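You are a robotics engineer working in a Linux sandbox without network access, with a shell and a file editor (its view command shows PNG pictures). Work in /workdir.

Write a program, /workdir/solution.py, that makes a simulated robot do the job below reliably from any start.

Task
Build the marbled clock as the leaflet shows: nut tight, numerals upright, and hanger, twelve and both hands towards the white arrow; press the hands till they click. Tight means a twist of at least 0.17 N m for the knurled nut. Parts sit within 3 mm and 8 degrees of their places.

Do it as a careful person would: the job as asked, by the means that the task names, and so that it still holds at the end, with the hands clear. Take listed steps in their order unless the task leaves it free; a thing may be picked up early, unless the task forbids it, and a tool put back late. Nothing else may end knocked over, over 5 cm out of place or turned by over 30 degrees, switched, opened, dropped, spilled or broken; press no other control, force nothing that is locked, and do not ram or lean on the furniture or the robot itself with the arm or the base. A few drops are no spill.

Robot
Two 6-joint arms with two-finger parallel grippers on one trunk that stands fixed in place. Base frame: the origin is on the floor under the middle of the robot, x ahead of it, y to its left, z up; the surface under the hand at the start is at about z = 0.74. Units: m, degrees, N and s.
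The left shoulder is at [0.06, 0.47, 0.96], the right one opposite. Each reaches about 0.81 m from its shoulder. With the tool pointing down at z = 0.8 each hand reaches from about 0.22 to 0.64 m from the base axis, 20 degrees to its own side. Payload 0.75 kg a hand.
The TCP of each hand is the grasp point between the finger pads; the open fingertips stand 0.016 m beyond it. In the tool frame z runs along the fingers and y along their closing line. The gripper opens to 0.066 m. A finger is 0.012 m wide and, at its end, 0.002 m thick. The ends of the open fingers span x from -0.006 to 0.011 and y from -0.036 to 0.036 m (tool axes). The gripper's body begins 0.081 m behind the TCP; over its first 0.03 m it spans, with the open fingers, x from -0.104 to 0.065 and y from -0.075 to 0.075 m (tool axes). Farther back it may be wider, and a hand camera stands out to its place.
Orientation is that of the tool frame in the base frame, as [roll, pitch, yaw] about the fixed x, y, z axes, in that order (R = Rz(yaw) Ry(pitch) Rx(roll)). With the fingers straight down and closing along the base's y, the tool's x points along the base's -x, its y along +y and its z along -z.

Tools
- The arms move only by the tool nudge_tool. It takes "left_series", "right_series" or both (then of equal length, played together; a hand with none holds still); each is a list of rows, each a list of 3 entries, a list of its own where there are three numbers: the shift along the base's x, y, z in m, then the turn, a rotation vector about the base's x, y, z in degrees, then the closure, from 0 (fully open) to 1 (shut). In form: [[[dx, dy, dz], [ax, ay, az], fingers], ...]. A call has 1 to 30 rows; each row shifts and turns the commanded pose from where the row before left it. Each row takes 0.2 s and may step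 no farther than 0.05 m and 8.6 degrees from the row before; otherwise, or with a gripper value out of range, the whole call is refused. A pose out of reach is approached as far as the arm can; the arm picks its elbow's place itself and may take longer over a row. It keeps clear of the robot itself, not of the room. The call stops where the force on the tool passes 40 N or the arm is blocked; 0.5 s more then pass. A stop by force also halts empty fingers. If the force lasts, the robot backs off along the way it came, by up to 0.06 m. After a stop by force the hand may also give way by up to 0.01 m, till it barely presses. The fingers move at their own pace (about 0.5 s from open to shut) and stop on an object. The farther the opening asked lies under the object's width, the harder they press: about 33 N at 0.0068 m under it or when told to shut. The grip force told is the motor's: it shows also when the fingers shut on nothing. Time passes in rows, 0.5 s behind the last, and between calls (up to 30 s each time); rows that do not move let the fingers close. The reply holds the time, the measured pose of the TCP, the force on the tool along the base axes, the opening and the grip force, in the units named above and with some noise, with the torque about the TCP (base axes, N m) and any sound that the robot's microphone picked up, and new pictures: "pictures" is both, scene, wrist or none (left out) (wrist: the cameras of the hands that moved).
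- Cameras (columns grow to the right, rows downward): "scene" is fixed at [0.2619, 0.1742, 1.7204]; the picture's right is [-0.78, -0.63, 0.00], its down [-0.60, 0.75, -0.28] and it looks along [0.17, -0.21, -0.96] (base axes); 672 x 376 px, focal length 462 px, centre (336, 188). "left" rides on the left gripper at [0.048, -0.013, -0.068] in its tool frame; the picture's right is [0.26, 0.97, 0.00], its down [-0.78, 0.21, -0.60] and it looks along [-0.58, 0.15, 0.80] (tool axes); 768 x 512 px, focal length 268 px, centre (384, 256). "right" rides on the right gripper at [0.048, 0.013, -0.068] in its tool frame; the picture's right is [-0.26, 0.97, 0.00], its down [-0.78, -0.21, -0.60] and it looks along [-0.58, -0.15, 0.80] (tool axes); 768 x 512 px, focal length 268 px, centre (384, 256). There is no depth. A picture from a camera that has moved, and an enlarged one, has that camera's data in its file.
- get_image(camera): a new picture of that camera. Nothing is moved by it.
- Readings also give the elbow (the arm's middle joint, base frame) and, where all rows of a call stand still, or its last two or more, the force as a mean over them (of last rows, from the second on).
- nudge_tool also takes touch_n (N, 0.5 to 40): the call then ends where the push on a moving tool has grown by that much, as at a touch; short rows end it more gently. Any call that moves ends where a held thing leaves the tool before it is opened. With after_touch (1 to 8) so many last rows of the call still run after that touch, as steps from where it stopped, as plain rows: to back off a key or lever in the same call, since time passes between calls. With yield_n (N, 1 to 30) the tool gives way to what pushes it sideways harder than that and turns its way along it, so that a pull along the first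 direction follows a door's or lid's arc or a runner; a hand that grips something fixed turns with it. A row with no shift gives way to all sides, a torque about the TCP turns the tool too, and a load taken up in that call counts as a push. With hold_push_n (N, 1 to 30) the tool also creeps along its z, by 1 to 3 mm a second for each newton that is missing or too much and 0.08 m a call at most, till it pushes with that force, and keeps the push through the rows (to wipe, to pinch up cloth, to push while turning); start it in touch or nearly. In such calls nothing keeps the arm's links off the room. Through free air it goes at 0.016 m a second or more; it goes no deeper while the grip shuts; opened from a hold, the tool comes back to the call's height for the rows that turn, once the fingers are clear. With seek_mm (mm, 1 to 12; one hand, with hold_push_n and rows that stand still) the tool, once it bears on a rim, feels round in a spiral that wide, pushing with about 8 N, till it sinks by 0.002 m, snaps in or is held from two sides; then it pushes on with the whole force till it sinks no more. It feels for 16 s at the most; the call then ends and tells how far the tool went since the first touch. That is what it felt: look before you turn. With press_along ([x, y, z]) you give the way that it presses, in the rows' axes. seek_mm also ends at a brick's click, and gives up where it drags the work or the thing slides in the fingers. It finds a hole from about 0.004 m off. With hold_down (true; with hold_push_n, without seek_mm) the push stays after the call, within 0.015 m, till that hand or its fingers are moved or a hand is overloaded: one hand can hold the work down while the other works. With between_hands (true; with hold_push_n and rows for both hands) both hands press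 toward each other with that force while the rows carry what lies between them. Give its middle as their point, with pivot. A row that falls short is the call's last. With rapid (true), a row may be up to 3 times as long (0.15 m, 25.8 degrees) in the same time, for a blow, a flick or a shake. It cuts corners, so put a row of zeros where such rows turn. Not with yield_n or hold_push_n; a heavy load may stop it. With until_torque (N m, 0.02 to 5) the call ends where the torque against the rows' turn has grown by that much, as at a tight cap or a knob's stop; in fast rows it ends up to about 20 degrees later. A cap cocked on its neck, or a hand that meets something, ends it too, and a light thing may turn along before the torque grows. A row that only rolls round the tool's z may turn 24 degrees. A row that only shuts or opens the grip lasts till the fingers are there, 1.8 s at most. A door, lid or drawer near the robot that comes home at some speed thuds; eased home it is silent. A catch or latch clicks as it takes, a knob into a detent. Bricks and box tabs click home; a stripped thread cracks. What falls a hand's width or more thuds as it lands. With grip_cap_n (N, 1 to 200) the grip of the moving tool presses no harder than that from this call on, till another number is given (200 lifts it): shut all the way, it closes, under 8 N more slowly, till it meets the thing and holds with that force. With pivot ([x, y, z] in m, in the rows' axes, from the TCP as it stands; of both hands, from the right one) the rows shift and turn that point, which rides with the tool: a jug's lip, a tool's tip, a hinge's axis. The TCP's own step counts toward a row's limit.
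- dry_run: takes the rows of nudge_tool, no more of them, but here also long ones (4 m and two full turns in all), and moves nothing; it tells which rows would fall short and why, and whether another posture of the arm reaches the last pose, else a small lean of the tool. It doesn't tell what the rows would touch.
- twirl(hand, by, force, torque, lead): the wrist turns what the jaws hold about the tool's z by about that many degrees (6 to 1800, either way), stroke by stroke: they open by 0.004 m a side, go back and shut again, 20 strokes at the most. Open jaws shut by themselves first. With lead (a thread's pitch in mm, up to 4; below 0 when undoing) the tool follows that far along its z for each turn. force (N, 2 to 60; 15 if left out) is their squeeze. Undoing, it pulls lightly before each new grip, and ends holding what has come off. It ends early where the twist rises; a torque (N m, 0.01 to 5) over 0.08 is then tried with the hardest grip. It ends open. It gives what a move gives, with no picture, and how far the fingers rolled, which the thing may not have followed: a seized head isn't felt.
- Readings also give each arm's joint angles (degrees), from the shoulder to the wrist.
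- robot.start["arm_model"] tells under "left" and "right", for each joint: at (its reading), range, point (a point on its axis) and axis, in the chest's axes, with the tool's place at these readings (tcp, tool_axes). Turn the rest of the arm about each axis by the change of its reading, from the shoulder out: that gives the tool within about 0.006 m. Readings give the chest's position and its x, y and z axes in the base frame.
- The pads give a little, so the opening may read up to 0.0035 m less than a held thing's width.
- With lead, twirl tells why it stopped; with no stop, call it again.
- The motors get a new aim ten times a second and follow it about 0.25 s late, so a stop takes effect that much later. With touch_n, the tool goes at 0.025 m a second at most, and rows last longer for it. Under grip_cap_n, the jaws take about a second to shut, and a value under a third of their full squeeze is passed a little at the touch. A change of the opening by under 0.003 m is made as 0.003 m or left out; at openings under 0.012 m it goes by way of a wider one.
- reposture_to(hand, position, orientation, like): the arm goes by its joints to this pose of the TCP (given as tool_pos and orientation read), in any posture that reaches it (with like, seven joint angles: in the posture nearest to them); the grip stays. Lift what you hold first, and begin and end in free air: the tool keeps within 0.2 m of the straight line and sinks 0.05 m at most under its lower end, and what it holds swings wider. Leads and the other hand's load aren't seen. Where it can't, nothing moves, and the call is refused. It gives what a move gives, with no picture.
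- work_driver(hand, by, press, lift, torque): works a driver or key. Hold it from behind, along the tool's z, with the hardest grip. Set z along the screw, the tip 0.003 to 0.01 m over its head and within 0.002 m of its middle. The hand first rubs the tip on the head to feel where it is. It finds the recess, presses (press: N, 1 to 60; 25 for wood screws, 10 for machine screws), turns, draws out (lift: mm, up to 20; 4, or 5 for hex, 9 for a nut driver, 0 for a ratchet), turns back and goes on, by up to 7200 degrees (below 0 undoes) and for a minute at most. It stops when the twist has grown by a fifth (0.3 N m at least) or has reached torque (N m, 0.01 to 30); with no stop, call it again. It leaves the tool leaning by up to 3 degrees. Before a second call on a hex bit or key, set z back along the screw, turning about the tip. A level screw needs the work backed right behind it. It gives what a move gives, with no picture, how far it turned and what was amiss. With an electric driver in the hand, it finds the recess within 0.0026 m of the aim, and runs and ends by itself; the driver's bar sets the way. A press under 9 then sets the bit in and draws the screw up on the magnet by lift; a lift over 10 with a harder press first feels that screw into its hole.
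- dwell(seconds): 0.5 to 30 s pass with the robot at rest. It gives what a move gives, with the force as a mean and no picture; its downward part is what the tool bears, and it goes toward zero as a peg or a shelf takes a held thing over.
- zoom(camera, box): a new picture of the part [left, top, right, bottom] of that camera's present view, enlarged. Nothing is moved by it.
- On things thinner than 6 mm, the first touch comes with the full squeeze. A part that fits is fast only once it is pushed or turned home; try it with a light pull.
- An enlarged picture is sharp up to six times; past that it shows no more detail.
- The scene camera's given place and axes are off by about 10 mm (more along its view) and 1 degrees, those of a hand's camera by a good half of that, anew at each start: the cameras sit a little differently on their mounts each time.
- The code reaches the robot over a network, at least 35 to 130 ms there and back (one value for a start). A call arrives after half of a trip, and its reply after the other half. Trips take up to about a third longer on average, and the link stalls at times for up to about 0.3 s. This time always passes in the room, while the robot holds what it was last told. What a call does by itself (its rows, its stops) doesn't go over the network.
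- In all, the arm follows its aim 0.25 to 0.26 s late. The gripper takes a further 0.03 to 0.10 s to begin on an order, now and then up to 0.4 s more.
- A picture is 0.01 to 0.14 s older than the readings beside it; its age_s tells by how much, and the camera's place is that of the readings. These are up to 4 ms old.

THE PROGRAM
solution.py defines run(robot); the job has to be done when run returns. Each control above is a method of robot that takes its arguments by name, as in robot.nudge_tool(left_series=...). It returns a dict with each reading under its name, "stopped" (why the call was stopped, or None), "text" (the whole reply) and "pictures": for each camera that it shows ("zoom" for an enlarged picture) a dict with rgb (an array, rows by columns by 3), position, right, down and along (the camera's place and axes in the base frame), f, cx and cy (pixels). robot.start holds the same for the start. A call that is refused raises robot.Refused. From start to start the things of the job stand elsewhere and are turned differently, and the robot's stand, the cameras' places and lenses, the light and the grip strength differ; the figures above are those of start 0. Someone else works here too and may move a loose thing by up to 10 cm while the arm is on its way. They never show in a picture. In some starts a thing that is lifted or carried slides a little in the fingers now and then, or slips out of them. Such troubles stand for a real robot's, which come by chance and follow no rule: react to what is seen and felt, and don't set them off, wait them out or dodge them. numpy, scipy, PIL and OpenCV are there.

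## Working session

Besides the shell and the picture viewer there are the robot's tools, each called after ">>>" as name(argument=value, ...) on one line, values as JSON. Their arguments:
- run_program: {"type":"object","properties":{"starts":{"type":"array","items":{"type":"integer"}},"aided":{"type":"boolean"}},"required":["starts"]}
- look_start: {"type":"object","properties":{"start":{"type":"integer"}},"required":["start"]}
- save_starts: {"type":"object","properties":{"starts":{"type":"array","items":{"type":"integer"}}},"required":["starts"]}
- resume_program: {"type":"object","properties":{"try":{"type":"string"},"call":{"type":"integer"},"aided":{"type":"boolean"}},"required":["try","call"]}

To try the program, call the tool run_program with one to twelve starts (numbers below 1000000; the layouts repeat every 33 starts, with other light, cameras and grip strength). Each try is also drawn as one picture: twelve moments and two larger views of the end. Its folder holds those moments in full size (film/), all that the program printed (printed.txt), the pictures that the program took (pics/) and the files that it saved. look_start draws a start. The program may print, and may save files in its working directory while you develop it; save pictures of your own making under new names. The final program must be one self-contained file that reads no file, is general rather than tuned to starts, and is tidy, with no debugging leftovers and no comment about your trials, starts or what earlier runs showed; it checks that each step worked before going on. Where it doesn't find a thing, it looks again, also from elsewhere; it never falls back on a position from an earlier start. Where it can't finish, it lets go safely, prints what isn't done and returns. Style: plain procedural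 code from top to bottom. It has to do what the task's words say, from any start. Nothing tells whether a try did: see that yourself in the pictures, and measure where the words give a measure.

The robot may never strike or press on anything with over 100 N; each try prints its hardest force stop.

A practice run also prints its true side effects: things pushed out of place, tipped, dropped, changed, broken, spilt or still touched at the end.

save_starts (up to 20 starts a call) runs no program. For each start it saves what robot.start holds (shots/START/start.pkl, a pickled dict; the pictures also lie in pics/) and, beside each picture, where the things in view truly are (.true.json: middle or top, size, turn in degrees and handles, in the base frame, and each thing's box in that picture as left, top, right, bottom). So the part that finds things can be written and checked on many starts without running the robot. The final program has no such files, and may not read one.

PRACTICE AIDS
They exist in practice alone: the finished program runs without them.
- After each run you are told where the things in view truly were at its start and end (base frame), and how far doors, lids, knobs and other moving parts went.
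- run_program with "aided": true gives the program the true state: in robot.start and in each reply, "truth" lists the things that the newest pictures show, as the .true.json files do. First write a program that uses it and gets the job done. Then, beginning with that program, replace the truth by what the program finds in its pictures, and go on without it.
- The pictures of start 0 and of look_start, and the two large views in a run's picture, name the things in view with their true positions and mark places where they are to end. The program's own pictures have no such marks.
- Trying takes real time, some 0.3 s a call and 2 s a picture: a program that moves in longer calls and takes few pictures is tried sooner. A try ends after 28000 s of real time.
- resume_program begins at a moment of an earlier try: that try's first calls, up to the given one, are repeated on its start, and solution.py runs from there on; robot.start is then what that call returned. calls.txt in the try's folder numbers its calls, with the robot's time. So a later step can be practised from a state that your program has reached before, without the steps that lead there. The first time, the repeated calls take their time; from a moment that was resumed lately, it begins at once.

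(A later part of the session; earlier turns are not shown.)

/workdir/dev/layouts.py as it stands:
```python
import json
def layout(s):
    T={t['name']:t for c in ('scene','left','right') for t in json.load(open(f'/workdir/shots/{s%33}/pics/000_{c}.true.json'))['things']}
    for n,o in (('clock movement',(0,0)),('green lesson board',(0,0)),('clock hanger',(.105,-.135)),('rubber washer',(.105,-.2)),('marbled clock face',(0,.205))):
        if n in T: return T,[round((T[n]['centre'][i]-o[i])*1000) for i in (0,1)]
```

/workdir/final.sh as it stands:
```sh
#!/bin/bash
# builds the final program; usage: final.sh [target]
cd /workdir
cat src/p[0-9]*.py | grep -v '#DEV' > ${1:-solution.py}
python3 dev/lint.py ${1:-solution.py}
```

```bash
cd /workdir && ./final.sh | tail -1 && cp solution.py final_v3.txt && cp -r src src_v3 && md5sum solution.py && diff final_v2.txt solution.py; grep -n "DEV\|note(\|open(\|pickle\|truth\|checkpoint" solution.py; awk 'length>120' solution.py | wc -l; python3 -m py_compile solution.py && echo compiled; sed -n 1,25p solution.py; ls runs | sed 's/.*start//' | sort -n | uniq | tail -30 | tr '\n' ' '
```

```text
2319 lines
9a3365606b2ddf7f39c3c435b3e7d014  solution.py
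930a931,934
> def elbow_bend(hand, q):
>     return q[..., 2] + min(0, ARM[hand]['x'][8])
> 
> 
935c939
<     elbow = q[..., 2] + min(0, ARM[hand]['x'][8])
---
>     elbow = elbow_bend(hand, q)
1140,1141c1144,1147
<     if kind == 'pointer':
<         return [yaws @ turn(1, 8 * abs(np.sin(np.radians(roll)))) @ turn(0, roll) for roll in range(0, 360, 45)]
---
>     if kind == 'pointer':   # on level ground, or with its blade resting on the board's edge
>         lying = [(8 * abs(np.sin(np.radians(roll))), roll) for roll in range(0, 360, 45)]
>         leaning = itertools.product((-10, -20, -30), range(0, 360, 90))
>         return [yaws @ turn(1, pitch) @ turn(0, roll) for pitch, roll in (*lying, *leaning)]
1183,1189c1189,1195
<     steps = np.arange(-26, 27, 1.0)
<     grid = around * [1, 1, 0] + vector(steps[:, None, None], steps[:, None], np.arange(742, 805, 1.0))
<     core = grid.reshape(-1, 3)[cover(coarse, grid).argmax()]
<     places = shift(*(core + 3 * np.array(list(itertools.product((0, -1, 1), repeat=3)))).T)
<     skin = part['skin']
<     rough = []
<     for turns in attitudes(name):
---
>     def places_at(levels, step):
>         steps = np.arange(-26, 27, 1.0)
>         grid = around * [1, 1, 0] + vector(steps[:, None, None], steps[:, None], levels)
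>         core = grid.reshape(-1, 3)[cover(coarse, grid).argmax()]
>         return shift(*(core + step * np.array(list(itertools.product((0, -1, 1), repeat=3)))).T)
> 
>     def rough_fit(places, turns):
1191,1192c1197,1203
<         guess = guesses[cover(fine, apply(guesses, skin)).mean(-1).argmax()]
<         rough.append(fit_part(name, views, guess, [6, 6, 6, 2, 2, 4], (4, 2.5, 1.5), masks))
---
>         guess = guesses[cover(fine, apply(guesses, part['skin'])).mean(-1).argmax()]
>         return fit_part(name, views, guess, [6, 6, 6, 2, 2, 4], (4, 2.5, 1.5), masks)
> 
>     anywhere, resting = places_at(np.arange(742, 805, 1.0), 3), places_at(np.add([TABLE, BOARD], part['half']), 1.5)
>     level, *tilted = attitudes(name)
>     rough = [max((rough_fit(places, level) for places in (anywhere, resting)), key=lambda fit: fit[1])]
>     rough += sorted((rough_fit(anywhere, turns) for turns in tilted), key=lambda fit: -fit[1])[:7]
1194c1205
<     for T, outline_share in rough[:1] + sorted(rough[1:], key=lambda fit: -fit[1])[:7]:
---
>     for T, outline_share in rough:
1610c1621,1622
<     X = apply(poses, np.vstack([corners[::3], PARTS[name]['skin']]))
---
>     fallen = poses @ shift(0, 0, -55 * toppling(name, turns))
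>     X = np.concatenate([apply(T, np.vstack([corners[::3], PARTS[name]['skin']])) for T in (poses, fallen)], -2)
1620c1632,1635
<     """The least cost of taking a part and of the rest of its way, with the arm and the grasp for that."""
---
>     """The least cost of taking a part and of the rest of its way, with the arm and the grasp for that.
> 
>     A nearly straight arm costs more here than elsewhere, for it may knock the part while it comes to rest.
>     """
1623a1639
>     total += [np.fmax(48 - elbow_bend(hand, joints_for(hand, WORLD[name] @ G)), 0) ** 2 / 16 for hand in SIDE]
1953c1969
<     The wrist is kept from giving way meanwhile.
---
>     The wrist is kept from giving way meanwhile, and the press ends early if the fingers slide off the hub.
1957c1973
<     start, drift = arm['q'], np.zeros(6)
---
>     start, pose, drift = arm['q'], tool(hand), np.zeros(6)
1959c1975
<         if name in STATE['clicked'] or not holding(hand):
---
>         if name in STATE['clicked'] or not holding(hand) or norm(miss(hand, pose)) > 7:
2017a2034,2035
>     if PARTS[name]['kind'] == 'pointer' and arm['grip'][0, 2] < -0.17:   # leaning back, the fingers press poorly
>         direct += 2 * REGRASP
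2240,2241c2258,2269
< def pegs_still_in():
<     """Looks whether all numerals are still in their sockets, and puts back any that is not."""
---
> def still_in(name):
>     """Whether a numeral that has been put in is found in its square socket, where it can't have turned."""
>     if name not in WORLD:
>         check_seat(name)
>     there = (name in WORLD or find([name])) and norm((WORLD[name] - seats(name)[0])[:3, 3]) < 4
>     if there:
>         WORLD[name] = seats(name)[0]
>     return there
> 
> 
> def pegs_lost():
>     """Looks whether all numerals are still in, and puts back any that is not. Gives those that stay out."""
2243c2271
<     return all(bring(name) for name in PEGS)
---
>     return [name for name in PEGS if not (still_in(name) or name in WORLD and bring(name))]
2250c2278
<     if name == 'hour' and not pegs_still_in():
---
>     if name == 'hour' and pegs_lost():
2271,2272c2299,2300
<     if not to_do and not pegs_still_in():
<         to_do += [name for name in PEGS if name not in WORLD or not seated(name)]
---
>     if not to_do:
>         to_do += pegs_lost()
0
compiled
"""Builds the marbled clock with two arms.

Lengths are in mm and angles in degrees. Poses are 4 x 4 matrices in the board's frame: the origin
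lies under the shaft, x points the way of the white arrow, and z is the height over the floor.
"""
import itertools
import re

import cv2
import numpy as np
from scipy import ndimage
from scipy.spatial.transform import Rotation


# ---------------------------------------------------------------- geometry

def frame(rotation=np.eye(3), position=(0, 0, 0)):
    T = np.zeros(np.broadcast_shapes(np.shape(rotation)[:-2], np.shape(position)[:-1]) + (4, 4))
    T[..., :3, :3], T[..., :3, 3], T[..., 3, 3] = rotation, position, 1
    return T


def vector(*parts):
    return np.stack(np.broadcast_arrays(*parts), -1).astype(float)

1097 1130 1163 1196 1229 1262 1288 1291 1293 1294 1295 1297 1311 1322 1324 1326 1327 1328 1329 1337 1341 1343 1361 1394 1427 1460 1493 1526 1559 1592 
```

>>> run_program(starts=[3015,3016,3017,3018,3019,3020,3021,3022,3023,3024,3025,3026])

```text
start 3015: the program ran to its end; ended at 1148 s after 862 calls; force stops 0; side effects: none; picture: runs/059_start3015/film.png
truly, at the start (base frame, m): clock hanger middle [0.555, -0.135, 0.761], turned -90.0 degrees; rubber washer middle [0.555, -0.2, 0.761], turned 90.0 degrees; marbled clock face middle [0.45, 0.205, 0.786], turned -65.0 degrees; numeral twelve peg middle [0.607, -0.205, 0.76], turned -166.0 degrees; numeral three peg middle [0.431, -0.236, 0.76], turned -59.0 degrees; numeral six peg middle [0.351, -0.062, 0.76], turned -76.0 degrees; numeral nine peg middle [0.315, 0.062, 0.76], turned -50.0 degrees; knurled nut middle [0.507, -0.282, 0.756], turned 81.0 degrees; hour hand middle [0.338, 0.136, 0.756], turned 113.0 degrees; minute hand middle [0.36, -0.219, 0.757], turned 102.0 degrees; clock movement middle [0.45, 0.0, 0.78], turned -90.0 degrees; green lesson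 board middle [0.45, 0.0, 0.761], turned -90.0 degrees; thin pin middle [0.336, 0.385, 0.774], turned 90.0 degrees; thick pin middle [0.374, 0.385, 0.774], turned 90.0 degrees; thick pin middle [0.415, 0.386, 0.774], turned 90.0 degrees; thick pin middle [0.335, 0.424, 0.774], turned 90.0 degrees
truly, at the end (base frame, m): marbled clock face middle [0.45, -0.001, 0.778], turned -89.0 degrees; numeral twelve peg middle [0.512, -0.001, 0.783], turned -89.0 degrees; numeral three peg middle [0.451, -0.063, 0.783], turned -89.0 degrees; numeral six peg middle [0.388, -0.002, 0.783], turned -90.0 degrees; numeral nine peg middle [0.45, 0.06, 0.783], turned -89.0 degrees; knurled nut middle [0.45, -0.001, 0.786], turned -163.0 degrees; hour hand middle [0.462, -0.001, 0.797], turned -89.0 degrees; minute hand middle [0.471, -0.001, 0.808], turned -91.0 degrees; thin pin middle [0.455, 0.426, 0.774], turned 90.0 degrees; thick pin middle [0.335, 0.424, 0.774], turned 90.0 degrees; guide peg middle [0.374, 0.425, 0.765], turned 90.0 degrees; thin pin middle [0.336, 0.385, 0.774], turned 90.0 degrees; thick pin middle [0.374, 0.385, 0.774], turned 90.0 degrees; thick pin middle [0.415, 0.386, 0.774], turned 90.0 degrees; folded paint shirt middle [0.43, -0.435, 0.771], turned -89.0 degrees; pin block middle [0.395, 0.405, 0.753], turned -90.0 degrees
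The clock is built.

start 3016: the program ran to its end; ended at 1329 s after 983 calls; force stops 0; side effects: none; picture: runs/059_start3016/film.png
truly, at the start (base frame, m): clock hanger middle [0.505, -0.085, 0.761], turned -90.0 degrees; rubber washer middle [0.505, -0.15, 0.761], turned 90.0 degrees; marbled clock face middle [0.4, 0.255, 0.786], turned -65.0 degrees; numeral twelve peg middle [0.608, -0.221, 0.748], turned -150.0 degrees; numeral three peg middle [0.294, 0.077, 0.76], turned -19.0 degrees; numeral six peg middle [0.517, 0.021, 0.76], turned -52.0 degrees; numeral nine peg middle [0.424, 0.126, 0.76], turned 89.0 degrees; knurled nut middle [0.504, 0.084, 0.756], turned -84.0 degrees; hour hand middle [0.327, 0.011, 0.756], turned -174.0 degrees; minute hand middle [0.337, -0.106, 0.757], turned -167.0 degrees; clock movement middle [0.4, 0.05, 0.78], turned -90.0 degrees; green lesson board middle [0.4, 0.05, 0.761], turned -90.0 degrees; thin pin middle [0.286, 0.435, 0.774], turned 90.0 degrees; thick pin middle [0.324, 0.435, 0.774], turned 90.0 degrees; thick pin middle [0.365, 0.436, 0.774], turned 90.0 degrees; thin pin middle [0.366, 0.475, 0.774], turned 90.0 degrees
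truly, at the end (base frame, m): marbled clock face middle [0.4, 0.05, 0.778], turned -89.0 degrees; numeral twelve peg middle [0.462, 0.05, 0.783], turned -89.0 degrees; numeral three peg middle [0.401, -0.012, 0.783], turned -89.0 degrees; numeral six peg middle [0.339, 0.049, 0.783], turned -89.0 degrees; numeral nine peg middle [0.4, 0.112, 0.783], turned -90.0 degrees; knurled nut middle [0.4, 0.05, 0.786], turned 172.0 degrees; hour hand middle [0.412, 0.05, 0.797], turned -89.0 degrees; minute hand middle [0.421, 0.05, 0.808], turned -89.0 degrees; thin pin middle [0.405, 0.476, 0.774], turned 90.0 degrees; thin pin middle [0.366, 0.475, 0.774], turned 90.0 degrees; thick pin middle [0.365, 0.436, 0.774], turned 90.0 degrees; thick pin middle [0.324, 0.435, 0.774], turned 90.0 degrees; guide peg middle [0.324, 0.475, 0.765], turned 90.0 degrees; thick pin middle [0.285, 0.474, 0.774], turned 90.0 degrees; thin pin middle [0.286, 0.435, 0.774], turned 90.0 degrees; pin block middle [0.345, 0.455, 0.753], turned -90.0 degrees
The clock is built.

start 3017: the program ran to its end; ended at 1276 s after 938 calls; force stops 0; side effects: none; picture: runs/059_start3017/film.png
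truly, at the start (base frame, m): clock hanger middle [0.555, -0.085, 0.761], turned -90.0 degrees; rubber washer middle [0.555, -0.15, 0.761], turned 90.0 degrees; marbled clock face middle [0.45, 0.255, 0.786], turned -65.0 degrees; numeral twelve peg middle [0.444, -0.006, 0.76], turned -127.0 degrees; numeral three peg middle [0.422, -0.103, 0.76], turned -174.0 degrees; numeral six peg middle [0.302, -0.006, 0.76], turned -37.0 degrees; numeral nine peg middle [0.504, -0.19, 0.76], turned 176.0 degrees; knurled nut middle [0.626, -0.1, 0.744], turned -109.0 degrees; hour hand middle [0.394, -0.178, 0.756], turned -130.0 degrees; minute hand middle [0.317, 0.08, 0.757], turned 90.0 degrees; folded paint shirt middle [0.43, -0.385, 0.771], turned -89.0 degrees; folded paint shirt middle [0.44, -0.38, 0.75], turned -91.0 degrees; clock movement middle [0.45, 0.05, 0.78], turned -90.0 degrees; green lesson board middle [0.45, 0.05, 0.761], turned -90.0 degrees; thin pin middle [0.336, 0.435, 0.774], turned 90.0 degrees; thick pin middle [0.374, 0.436, 0.774], turned 90.0 degrees
truly, at the end (base frame, m): marbled clock face middle [0.451, 0.05, 0.778], turned -89.0 degrees; numeral twelve peg middle [0.513, 0.05, 0.783], turned -89.0 degrees; numeral three peg middle [0.452, -0.012, 0.783], turned -89.0 degrees; numeral six peg middle [0.389, 0.049, 0.783], turned -89.0 degrees; numeral nine peg middle [0.45, 0.112, 0.783], turned -89.0 degrees; knurled nut middle [0.45, 0.05, 0.786], turned -48.0 degrees; hour hand middle [0.462, 0.05, 0.797], turned -91.0 degrees; minute hand middle [0.471, 0.05, 0.808], turned -89.0 degrees; thin pin middle [0.416, 0.475, 0.774], turned 90.0 degrees; thin pin middle [0.455, 0.476, 0.774], turned 90.0 degrees; thick pin middle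 [0.335, 0.474, 0.774], turned 90.0 degrees; thin pin middle [0.336, 0.435, 0.774], turned 90.0 degrees; thick pin middle [0.374, 0.436, 0.774], turned 90.0 degrees; thick pin middle [0.415, 0.436, 0.774], turned 90.0 degrees; guide peg middle [0.374, 0.475, 0.765], turned 90.0 degrees; pin block middle [0.395, 0.455, 0.753], turned -90.0 degrees
The clock is built.

start 3018: the program ran to its end; ended at 1306 s after 995 calls; force stops 0; side effects: none; picture: runs/059_start3018/film.png
truly, at the start (base frame, m): clock hanger middle [0.505, -0.135, 0.761], turned -90.0 degrees; rubber washer middle [0.505, -0.2, 0.761], turned 90.0 degrees; marbled clock face middle [0.4, 0.205, 0.786], turned -65.0 degrees; numeral twelve peg middle [0.478, -0.049, 0.76], turned 10.0 degrees; numeral three peg middle [0.427, 0.077, 0.76], turned -142.0 degrees; numeral six peg middle [0.452, -0.215, 0.76], turned -6.0 degrees; numeral nine peg middle [0.523, 0.019, 0.76], turned 29.0 degrees; knurled nut middle [0.323, -0.012, 0.756], turned -169.0 degrees; hour hand middle [0.538, 0.109, 0.756], turned -75.0 degrees; minute hand middle [0.386, -0.246, 0.757], turned 180.0 degrees; clock movement middle [0.4, 0.0, 0.78], turned -90.0 degrees; green lesson board middle [0.4, 0.0, 0.761], turned -90.0 degrees; thin pin middle [0.286, 0.385, 0.774], turned 90.0 degrees; thick pin middle [0.324, 0.385, 0.774], turned 90.0 degrees; folded paint shirt middle [0.38, -0.435, 0.771], turned -89.0 degrees; thick pin middle [0.365, 0.386, 0.774], turned 90.0 degrees
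truly, at the end (base frame, m): marbled clock face middle [0.4, -0.001, 0.778], turned -91.0 degrees; numeral twelve peg middle [0.461, -0.002, 0.783], turned -91.0 degrees; numeral three peg middle [0.398, -0.063, 0.783], turned -91.0 degrees; numeral six peg middle [0.338, 0.0, 0.783], turned -91.0 degrees; numeral nine peg middle [0.401, 0.06, 0.783], turned -91.0 degrees; knurled nut middle [0.4, -0.001, 0.786], turned 178.0 degrees; hour hand middle [0.412, -0.001, 0.797], turned -89.0 degrees; minute hand middle [0.421, -0.001, 0.808], turned -91.0 degrees; thin pin middle [0.405, 0.426, 0.774], turned 90.0 degrees; thin pin middle [0.366, 0.425, 0.774], turned 90.0 degrees; folded paint shirt middle [0.38, -0.435, 0.771], turned -89.0 degrees; thick pin middle [0.365, 0.386, 0.774], turned 90.0 degrees; thick pin middle [0.285, 0.424, 0.774], turned 90.0 degrees; thick pin middle [0.324, 0.385, 0.774], turned 90.0 degrees; thin pin middle [0.286, 0.385, 0.774], turned 90.0 degrees; folded paint shirt middle [0.39, -0.431, 0.75], turned -91.0 degrees
The clock is built.

start 3019: the program ran to its end; ended at 1468 s after 1018 calls; force stops 0; side effects: none; picture: runs/059_start3019/film.png
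truly, at the start (base frame, m): clock hanger middle [0.505, -0.035, 0.761], turned -90.0 degrees; rubber washer middle [0.505, -0.1, 0.761], turned 90.0 degrees; marbled clock face middle [0.4, 0.305, 0.786], turned -65.0 degrees; numeral twelve peg middle [0.301, 0.082, 0.76], turned -5.0 degrees; numeral three peg middle [0.285, -0.125, 0.76], turned -47.0 degrees; numeral six peg middle [0.277, 0.014, 0.76], turned 133.0 degrees; numeral nine peg middle [0.569, -0.086, 0.748], turned -114.0 degrees; knurled nut middle [0.345, 0.012, 0.756], turned 160.0 degrees; hour hand middle [0.48, 0.197, 0.756], turned -38.0 degrees; minute hand middle [0.525, 0.103, 0.757], turned -126.0 degrees; clock movement middle [0.4, 0.1, 0.78], turned -90.0 degrees; green lesson board middle [0.4, 0.1, 0.761], turned -90.0 degrees; folded paint shirt middle [0.38, -0.335, 0.771], turned -89.0 degrees; folded paint shirt middle [0.39, -0.331, 0.75], turned -91.0 degrees; thin pin middle [0.286, 0.485, 0.774], turned 90.0 degrees; thick pin middle [0.324, 0.485, 0.774], turned 90.0 degrees
truly, at the end (base frame, m): marbled clock face middle [0.4, 0.1, 0.778], turned -89.0 degrees; numeral twelve peg middle [0.462, 0.101, 0.783], turned -89.0 degrees; numeral three peg middle [0.401, 0.038, 0.783], turned -89.0 degrees; numeral six peg middle [0.339, 0.099, 0.783], turned -88.0 degrees; numeral nine peg middle [0.4, 0.162, 0.783], turned -88.0 degrees; knurled nut middle [0.4, 0.1, 0.786], turned 58.0 degrees; hour hand middle [0.412, 0.1, 0.797], turned -90.0 degrees; minute hand middle [0.421, 0.1, 0.808], turned -90.0 degrees; thin pin middle [0.366, 0.525, 0.774], turned 90.0 degrees; thin pin middle [0.405, 0.526, 0.774], turned 90.0 degrees; thick pin middle [0.365, 0.486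, 0.774], turned 90.0 degrees; thick pin middle [0.324, 0.485, 0.774], turned 90.0 degrees; thin pin middle [0.286, 0.485, 0.774], turned 90.0 degrees; pin block middle [0.345, 0.505, 0.753], turned -90.0 degrees; clamp knob middle [0.485, 0.505, 0.749], turned 90.0 degrees; folded paint shirt middle [0.38, -0.335, 0.771], turned -89.0 degrees
The clock is built.

start 3020: the program ran to its end; ended at 1391 s after 1044 calls; force stops 0; side effects: none; picture: runs/059_start3020/film.png
truly, at the start (base frame, m): clock hanger middle [0.555, -0.085, 0.761], turned -90.0 degrees; rubber washer middle [0.555, -0.15, 0.761], turned 90.0 degrees; marbled clock face middle [0.45, 0.255, 0.786], turned -65.0 degrees; numeral twelve peg middle [0.355, -0.137, 0.76], turned 152.0 degrees; numeral three peg middle [0.385, 0.091, 0.76], turned -157.0 degrees; numeral six peg middle [0.624, -0.057, 0.748], turned -149.0 degrees; numeral nine peg middle [0.432, -0.192, 0.76], turned 132.0 degrees; knurled nut middle [0.606, -0.004, 0.756], turned 85.0 degrees; hour hand middle [0.385, 0.161, 0.756], turned 35.0 degrees; minute hand middle [0.364, 0.016, 0.757], turned 143.0 degrees; clock movement middle [0.45, 0.05, 0.78], turned -90.0 degrees; green lesson board middle [0.45, 0.05, 0.761], turned -90.0 degrees; thin pin middle [0.336, 0.435, 0.774], turned 90.0 degrees; thick pin middle [0.374, 0.436, 0.774], turned 90.0 degrees; thick pin middle [0.415, 0.436, 0.774], turned 90.0 degrees; thin pin middle [0.416, 0.475, 0.774], turned 90.0 degrees
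truly, at the end (base frame, m): marbled clock face middle [0.449, 0.05, 0.778], turned -93.0 degrees; numeral twelve peg middle [0.511, 0.047, 0.783], turned -93.0 degrees; numeral three peg middle [0.446, -0.011, 0.783], turned -93.0 degrees; numeral six peg middle [0.388, 0.053, 0.783], turned -93.0 degrees; numeral nine peg middle [0.452, 0.112, 0.783], turned -91.0 degrees; knurled nut middle [0.45, 0.05, 0.786], turned 125.0 degrees; hour hand middle [0.462, 0.05, 0.797], turned -91.0 degrees; minute hand middle [0.471, 0.05, 0.808], turned -91.0 degrees; thin pin middle [0.455, 0.476, 0.774], turned 90.0 degrees; thick pin middle [0.335, 0.474, 0.774], turned 90.0 degrees; thin pin middle [0.336, 0.435, 0.774], turned 90.0 degrees; thick pin middle [0.374, 0.436, 0.774], turned 90.0 degrees; thick pin middle [0.415, 0.436, 0.774], turned 90.0 degrees; guide peg middle [0.374, 0.475, 0.765], turned 90.0 degrees; pin block middle [0.395, 0.455, 0.753], turned -90.0 degrees; folded paint shirt middle [0.43, -0.385, 0.771], turned -89.0 degrees
A part has slipped from the fingers: washer
The clock is built.

start 3021: the program ran to its end; ended at 1217 s after 894 calls; force stops 0; side effects: none; picture: runs/059_start3021/film.png
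truly, at the start (base frame, m): clock hanger middle [0.555, -0.085, 0.761], turned -90.0 degrees; rubber washer middle [0.555, -0.15, 0.761], turned 90.0 degrees; marbled clock face middle [0.45, 0.255, 0.786], turned -65.0 degrees; numeral twelve peg middle [0.446, -0.019, 0.76], turned -28.0 degrees; numeral three peg middle [0.299, 0.066, 0.76], turned -69.0 degrees; numeral six peg middle [0.514, -0.225, 0.76], turned -76.0 degrees; numeral nine peg middle [0.349, 0.154, 0.76], turned 139.0 degrees; knurled nut middle [0.386, -0.152, 0.756], turned 12.0 degrees; hour hand middle [0.373, 0.076, 0.756], turned -31.0 degrees; minute hand middle [0.382, -0.085, 0.757], turned -146.0 degrees; clock movement middle [0.45, 0.05, 0.78], turned -90.0 degrees; green lesson board middle [0.45, 0.05, 0.761], turned -90.0 degrees; thin pin middle [0.336, 0.435, 0.774], turned 90.0 degrees; thick pin middle [0.374, 0.436, 0.774], turned 90.0 degrees; thick pin middle [0.415, 0.436, 0.774], turned 90.0 degrees; thick pin middle [0.335, 0.474, 0.774], turned 90.0 degrees
truly, at the end (base frame, m): marbled clock face middle [0.45, 0.05, 0.778], turned -89.0 degrees; numeral twelve peg middle [0.512, 0.051, 0.783], turned -89.0 degrees; numeral three peg middle [0.451, -0.012, 0.783], turned -89.0 degrees; numeral six peg middle [0.388, 0.05, 0.783], turned -90.0 degrees; numeral nine peg middle [0.45, 0.112, 0.783], turned -90.0 degrees; knurled nut middle [0.449, 0.051, 0.786], turned 67.0 degrees; hour hand middle [0.461, 0.051, 0.797], turned -88.0 degrees; minute hand middle [0.47, 0.051, 0.808], turned -88.0 degrees; thin pin middle [0.455, 0.476, 0.774], turned 90.0 degrees; thin pin middle [0.336, 0.435, 0.774], turned 90.0 degrees; thick pin middle [0.374, 0.436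, 0.774], turned 90.0 degrees; thick pin middle [0.415, 0.436, 0.774], turned 90.0 degrees; pin block middle [0.395, 0.455, 0.753], turned -90.0 degrees; folded paint shirt middle [0.43, -0.385, 0.771], turned -89.0 degrees; folded paint shirt middle [0.44, -0.38, 0.75], turned -91.0 degrees; clamp knob middle [0.535, 0.455, 0.749], turned 90.0 degrees
The clock is built.

start 3022: the program ran to its end; ended at 1123 s after 849 calls; force stops 0; side effects: none; picture: runs/059_start3022/film.png
truly, at the start (base frame, m): clock hanger middle [0.505, -0.135, 0.761], turned -90.0 degrees; rubber washer middle [0.505, -0.2, 0.761], turned 90.0 degrees; marbled clock face middle [0.4, 0.205, 0.786], turned -65.0 degrees; numeral twelve peg middle [0.507, -0.044, 0.76], turned -86.0 degrees; numeral three peg middle [0.268, -0.165, 0.76], turned 118.0 degrees; numeral six peg middle [0.334, -0.242, 0.76], turned 134.0 degrees; numeral nine peg middle [0.474, -0.284, 0.76], turned -54.0 degrees; knurled nut middle [0.365, -0.075, 0.756], turned -179.0 degrees; hour hand middle [0.313, 0.161, 0.756], turned 6.0 degrees; minute hand middle [0.287, 0.088, 0.757], turned -108.0 degrees; clock movement middle [0.4, 0.0, 0.78], turned -90.0 degrees; green lesson board middle [0.4, 0.0, 0.761], turned -90.0 degrees; thick pin middle [0.365, 0.386, 0.774], turned 90.0 degrees; thick pin middle [0.324, 0.385, 0.774], turned 90.0 degrees; thin pin middle [0.286, 0.385, 0.774], turned 90.0 degrees; thin pin middle [0.366, 0.425, 0.774], turned 90.0 degrees
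truly, at the end (base frame, m): marbled clock face middle [0.401, 0.002, 0.778], turned -89.0 degrees; numeral twelve peg middle [0.463, 0.004, 0.783], turned -89.0 degrees; numeral three peg middle [0.403, -0.059, 0.783], turned -88.0 degrees; numeral six peg middle [0.34, 0.001, 0.783], turned -90.0 degrees; numeral nine peg middle [0.4, 0.064, 0.783], turned -89.0 degrees; knurled nut middle [0.401, 0.002, 0.786], turned 97.0 degrees; hour hand middle [0.413, 0.003, 0.797], turned -88.0 degrees; minute hand middle [0.422, 0.002, 0.808], turned -89.0 degrees; thin pin middle [0.405, 0.426, 0.774], turned 90.0 degrees; thin pin middle [0.366, 0.425, 0.774], turned 90.0 degrees; folded paint shirt middle [0.38, -0.435, 0.771], turned -89.0 degrees; thick pin middle [0.365, 0.386, 0.774], turned 90.0 degrees; guide peg middle [0.324, 0.425, 0.765], turned 90.0 degrees; thick pin middle [0.285, 0.424, 0.774], turned 90.0 degrees; thick pin middle [0.324, 0.385, 0.774], turned 90.0 degrees; thin pin middle [0.286, 0.385, 0.774], turned 90.0 degrees
The clock is built.

start 3023: the program ran to its end; ended at 1299 s after 1028 calls; force stops 0; side effects: none; picture: runs/059_start3023/film.png
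truly, at the start (base frame, m): clock hanger middle [0.555, -0.185, 0.761], turned -90.0 degrees; rubber washer middle [0.555, -0.25, 0.761], turned 90.0 degrees; marbled clock face middle [0.45, 0.155, 0.786], turned -65.0 degrees; numeral twelve peg middle [0.291, -0.131, 0.76], turned 179.0 degrees; numeral three peg middle [0.422, -0.307, 0.76], turned -117.0 degrees; numeral six peg middle [0.261, -0.187, 0.751], turned 158.0 degrees; numeral nine peg middle [0.337, -0.021, 0.76], turned -159.0 degrees; knurled nut middle [0.373, -0.184, 0.756], turned -127.0 degrees; hour hand middle [0.638, -0.147, 0.744], turned 160.0 degrees; minute hand middle [0.312, -0.251, 0.757], turned 117.0 degrees; clock movement middle [0.45, -0.05, 0.78], turned -90.0 degrees; green lesson board middle [0.45, -0.05, 0.761], turned -90.0 degrees; thin pin middle [0.336, 0.335, 0.774], turned 90.0 degrees; thick pin middle [0.374, 0.335, 0.774], turned 90.0 degrees; folded paint shirt middle [0.43, -0.485, 0.771], turned -89.0 degrees; thick pin middle [0.415, 0.336, 0.774], turned 90.0 degrees
truly, at the end (base frame, m): marbled clock face middle [0.45, -0.05, 0.778], turned -91.0 degrees; numeral twelve peg middle [0.512, -0.051, 0.783], turned -91.0 degrees; numeral three peg middle [0.449, -0.112, 0.783], turned -91.0 degrees; numeral six peg middle [0.388, -0.049, 0.783], turned -92.0 degrees; numeral nine peg middle [0.451, 0.012, 0.783], turned -91.0 degrees; knurled nut middle [0.45, -0.05, 0.786], turned -107.0 degrees; hour hand middle [0.462, -0.05, 0.797], turned -90.0 degrees; minute hand middle [0.471, -0.051, 0.808], turned -92.0 degrees; folded paint shirt middle [0.43, -0.485, 0.771], turned -89.0 degrees; thin pin middle [0.416, 0.375, 0.774], turned 90.0 degrees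; thin pin middle [0.455, 0.376, 0.774], turned 90.0 degrees; thick pin middle [0.335, 0.374, 0.774], turned 90.0 degrees; folded paint shirt middle [0.44, -0.481, 0.75], turned -91.0 degrees; guide peg middle [0.374, 0.375, 0.765], turned 90.0 degrees; comb bar middle [0.525, 0.63, 0.826], turned -90.0 degrees; thin pin middle [0.336, 0.335, 0.774], turned 90.0 degrees
The clock is built.

start 3024: the program ran to its end; ended at 1092 s after 848 calls; force stops 0; side effects: none; picture: runs/059_start3024/film.png
truly, at the start (base frame, m): clock hanger middle [0.555, 0.015, 0.761], turned -90.0 degrees; rubber washer middle [0.555, -0.05, 0.761], turned 90.0 degrees; marbled clock face middle [0.45, 0.355, 0.786], turned -65.0 degrees; numeral twelve peg middle [0.36, -0.068, 0.76], turned 108.0 degrees; numeral three peg middle [0.36, 0.21, 0.76], turned -67.0 degrees; numeral six peg middle [0.319, 0.002, 0.76], turned 143.0 degrees; numeral nine peg middle [0.519, 0.266, 0.76], turned -95.0 degrees; knurled nut middle [0.556, 0.064, 0.756], turned -126.0 degrees; hour hand middle [0.417, -0.076, 0.756], turned -170.0 degrees; minute hand middle [0.333, 0.277, 0.757], turned 8.0 degrees; thin pin middle [0.336, 0.535, 0.774], turned 90.0 degrees; thick pin middle [0.374, 0.536, 0.774], turned 90.0 degrees; thick pin middle [0.415, 0.536, 0.774], turned 90.0 degrees; thin pin middle [0.416, 0.575, 0.774], turned 90.0 degrees; thick pin middle [0.334, 0.574, 0.774], turned 90.0 degrees; thin pin middle [0.455, 0.576, 0.774], turned 90.0 degrees
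truly, at the end (base frame, m): marbled clock face middle [0.45, 0.15, 0.778], turned -91.0 degrees; numeral twelve peg middle [0.512, 0.149, 0.783], turned -91.0 degrees; numeral three peg middle [0.449, 0.088, 0.783], turned -91.0 degrees; numeral six peg middle [0.388, 0.151, 0.783], turned -91.0 degrees; numeral nine peg middle [0.451, 0.212, 0.783], turned -91.0 degrees; knurled nut middle [0.45, 0.15, 0.786], turned -99.0 degrees; hour hand middle [0.462, 0.15, 0.797], turned -91.0 degrees; minute hand middle [0.471, 0.151, 0.808], turned -89.0 degrees; thin pin middle [0.336, 0.535, 0.774], turned 90.0 degrees; thick pin middle [0.374, 0.536, 0.774], turned 90.0 degrees; thick pin middle [0.415, 0.536, 0.774], turned 90.0 degrees; thin pin middle [0.455, 0.576, 0.774], turned 90.0 degrees; pin block middle [0.395, 0.555, 0.753], turned -90.0 degrees; clamp knob middle [0.535, 0.555, 0.749], turned 90.0 degrees; folded paint shirt middle [0.43, -0.285, 0.771], turned -89.0 degrees; folded paint shirt middle [0.44, -0.28, 0.75], turned -91.0 degrees
The clock is built.

start 3025: the program ran to its end; ended at 1259 s after 927 calls; force stops 0; side effects: none; picture: runs/059_start3025/film.png
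truly, at the start (base frame, m): clock hanger middle [0.505, -0.085, 0.761], turned -90.0 degrees; rubber washer middle [0.505, -0.15, 0.761], turned 90.0 degrees; marbled clock face middle [0.4, 0.255, 0.786], turned -65.0 degrees; numeral twelve peg middle [0.372, 0.159, 0.76], turned 151.0 degrees; numeral three peg middle [0.453, 0.16, 0.76], turned -128.0 degrees; numeral six peg middle [0.3, 0.069, 0.76], turned -132.0 degrees; numeral nine peg middle [0.282, -0.125, 0.76], turned 36.0 degrees; knurled nut middle [0.503, -0.238, 0.756], turned -89.0 degrees; hour hand middle [0.575, 0.076, 0.747], turned -109.0 degrees; minute hand middle [0.518, 0.066, 0.757], turned -163.0 degrees; clock movement middle [0.4, 0.05, 0.78], turned -90.0 degrees; green lesson board middle [0.4, 0.05, 0.761], turned -90.0 degrees; folded paint shirt middle [0.38, -0.385, 0.771], turned -89.0 degrees; thin pin middle [0.286, 0.435, 0.774], turned 90.0 degrees; thick pin middle [0.324, 0.436, 0.774], turned 90.0 degrees; folded paint shirt middle [0.39, -0.38, 0.75], turned -91.0 degrees
truly, at the end (base frame, m): marbled clock face middle [0.4, 0.05, 0.778], turned -91.0 degrees; numeral twelve peg middle [0.462, 0.049, 0.783], turned -90.0 degrees; numeral three peg middle [0.399, -0.012, 0.783], turned -91.0 degrees; numeral six peg middle [0.338, 0.05, 0.783], turned -91.0 degrees; numeral nine peg middle [0.401, 0.112, 0.783], turned -91.0 degrees; knurled nut middle [0.4, 0.05, 0.786], turned -38.0 degrees; hour hand middle [0.412, 0.05, 0.797], turned -91.0 degrees; minute hand middle [0.421, 0.05, 0.808], turned -90.0 degrees; thick pin middle [0.365, 0.436, 0.774], turned 90.0 degrees; thick pin middle [0.324, 0.436, 0.774], turned 90.0 degrees; thick pin middle [0.285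, 0.474, 0.774], turned 90.0 degrees; thin pin middle [0.286, 0.435, 0.774], turned 90.0 degrees; pin block middle [0.345, 0.455, 0.753], turned -90.0 degrees; folded paint shirt middle [0.38, -0.385, 0.771], turned -89.0 degrees; clamp knob middle [0.485, 0.455, 0.749], turned 90.0 degrees; folded paint shirt middle [0.39, -0.38, 0.75], turned -91.0 degrees
The clock is built.

start 3026: the program ran to its end; ended at 1318 s after 1008 calls; force stops 0; side effects: none; picture: runs/059_start3026/film.png
truly, at the start (base frame, m): clock hanger middle [0.505, 0.015, 0.761], turned -90.0 degrees; rubber washer middle [0.505, -0.05, 0.761], turned 90.0 degrees; marbled clock face middle [0.4, 0.355, 0.786], turned -65.0 degrees; numeral twelve peg middle [0.337, -0.07, 0.76], turned 163.0 degrees; numeral three peg middle [0.534, 0.275, 0.76], turned 32.0 degrees; numeral six peg middle [0.267, -0.079, 0.76], turned -97.0 degrees; numeral nine peg middle [0.393, -0.096, 0.76], turned 0.0 degrees; knurled nut middle [0.441, 0.075, 0.756], turned -92.0 degrees; hour hand middle [0.538, 0.083, 0.756], turned 24.0 degrees; minute hand middle [0.51, 0.195, 0.757], turned -52.0 degrees; thick pin middle [0.365, 0.536, 0.774], turned 90.0 degrees; thick pin middle [0.324, 0.536, 0.774], turned 90.0 degrees; thin pin middle [0.405, 0.576, 0.774], turned 90.0 degrees; thin pin middle [0.366, 0.575, 0.774], turned 90.0 degrees; clock movement middle [0.4, 0.15, 0.78], turned -90.0 degrees; green lesson board middle [0.4, 0.15, 0.761], turned -90.0 degrees
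truly, at the end (base frame, m): marbled clock face middle [0.4, 0.15, 0.778], turned -91.0 degrees; numeral twelve peg middle [0.462, 0.149, 0.783], turned -91.0 degrees; numeral three peg middle [0.399, 0.088, 0.783], turned -91.0 degrees; numeral six peg middle [0.338, 0.152, 0.783], turned -91.0 degrees; numeral nine peg middle [0.401, 0.212, 0.783], turned -92.0 degrees; knurled nut middle [0.4, 0.15, 0.786], turned -89.0 degrees; hour hand middle [0.412, 0.15, 0.797], turned -91.0 degrees; minute hand middle [0.421, 0.15, 0.808], turned -90.0 degrees; thick pin middle [0.365, 0.536, 0.774], turned 90.0 degrees; thick pin middle [0.324, 0.536, 0.774], turned 90.0 degrees; pin block middle [0.345, 0.555, 0.753], turned -90.0 degrees; clamp knob middle [0.485, 0.555, 0.749], turned 90.0 degrees; folded paint shirt middle [0.38, -0.285, 0.771], turned -89.0 degrees; folded paint shirt middle [0.39, -0.28, 0.75], turned -91.0 degrees; comb bar middle [0.475, 0.83, 0.826], turned -90.0 degrees; cork strip middle [0.358, 0.83, 0.754], turned -90.0 degrees
The clock is built.
```

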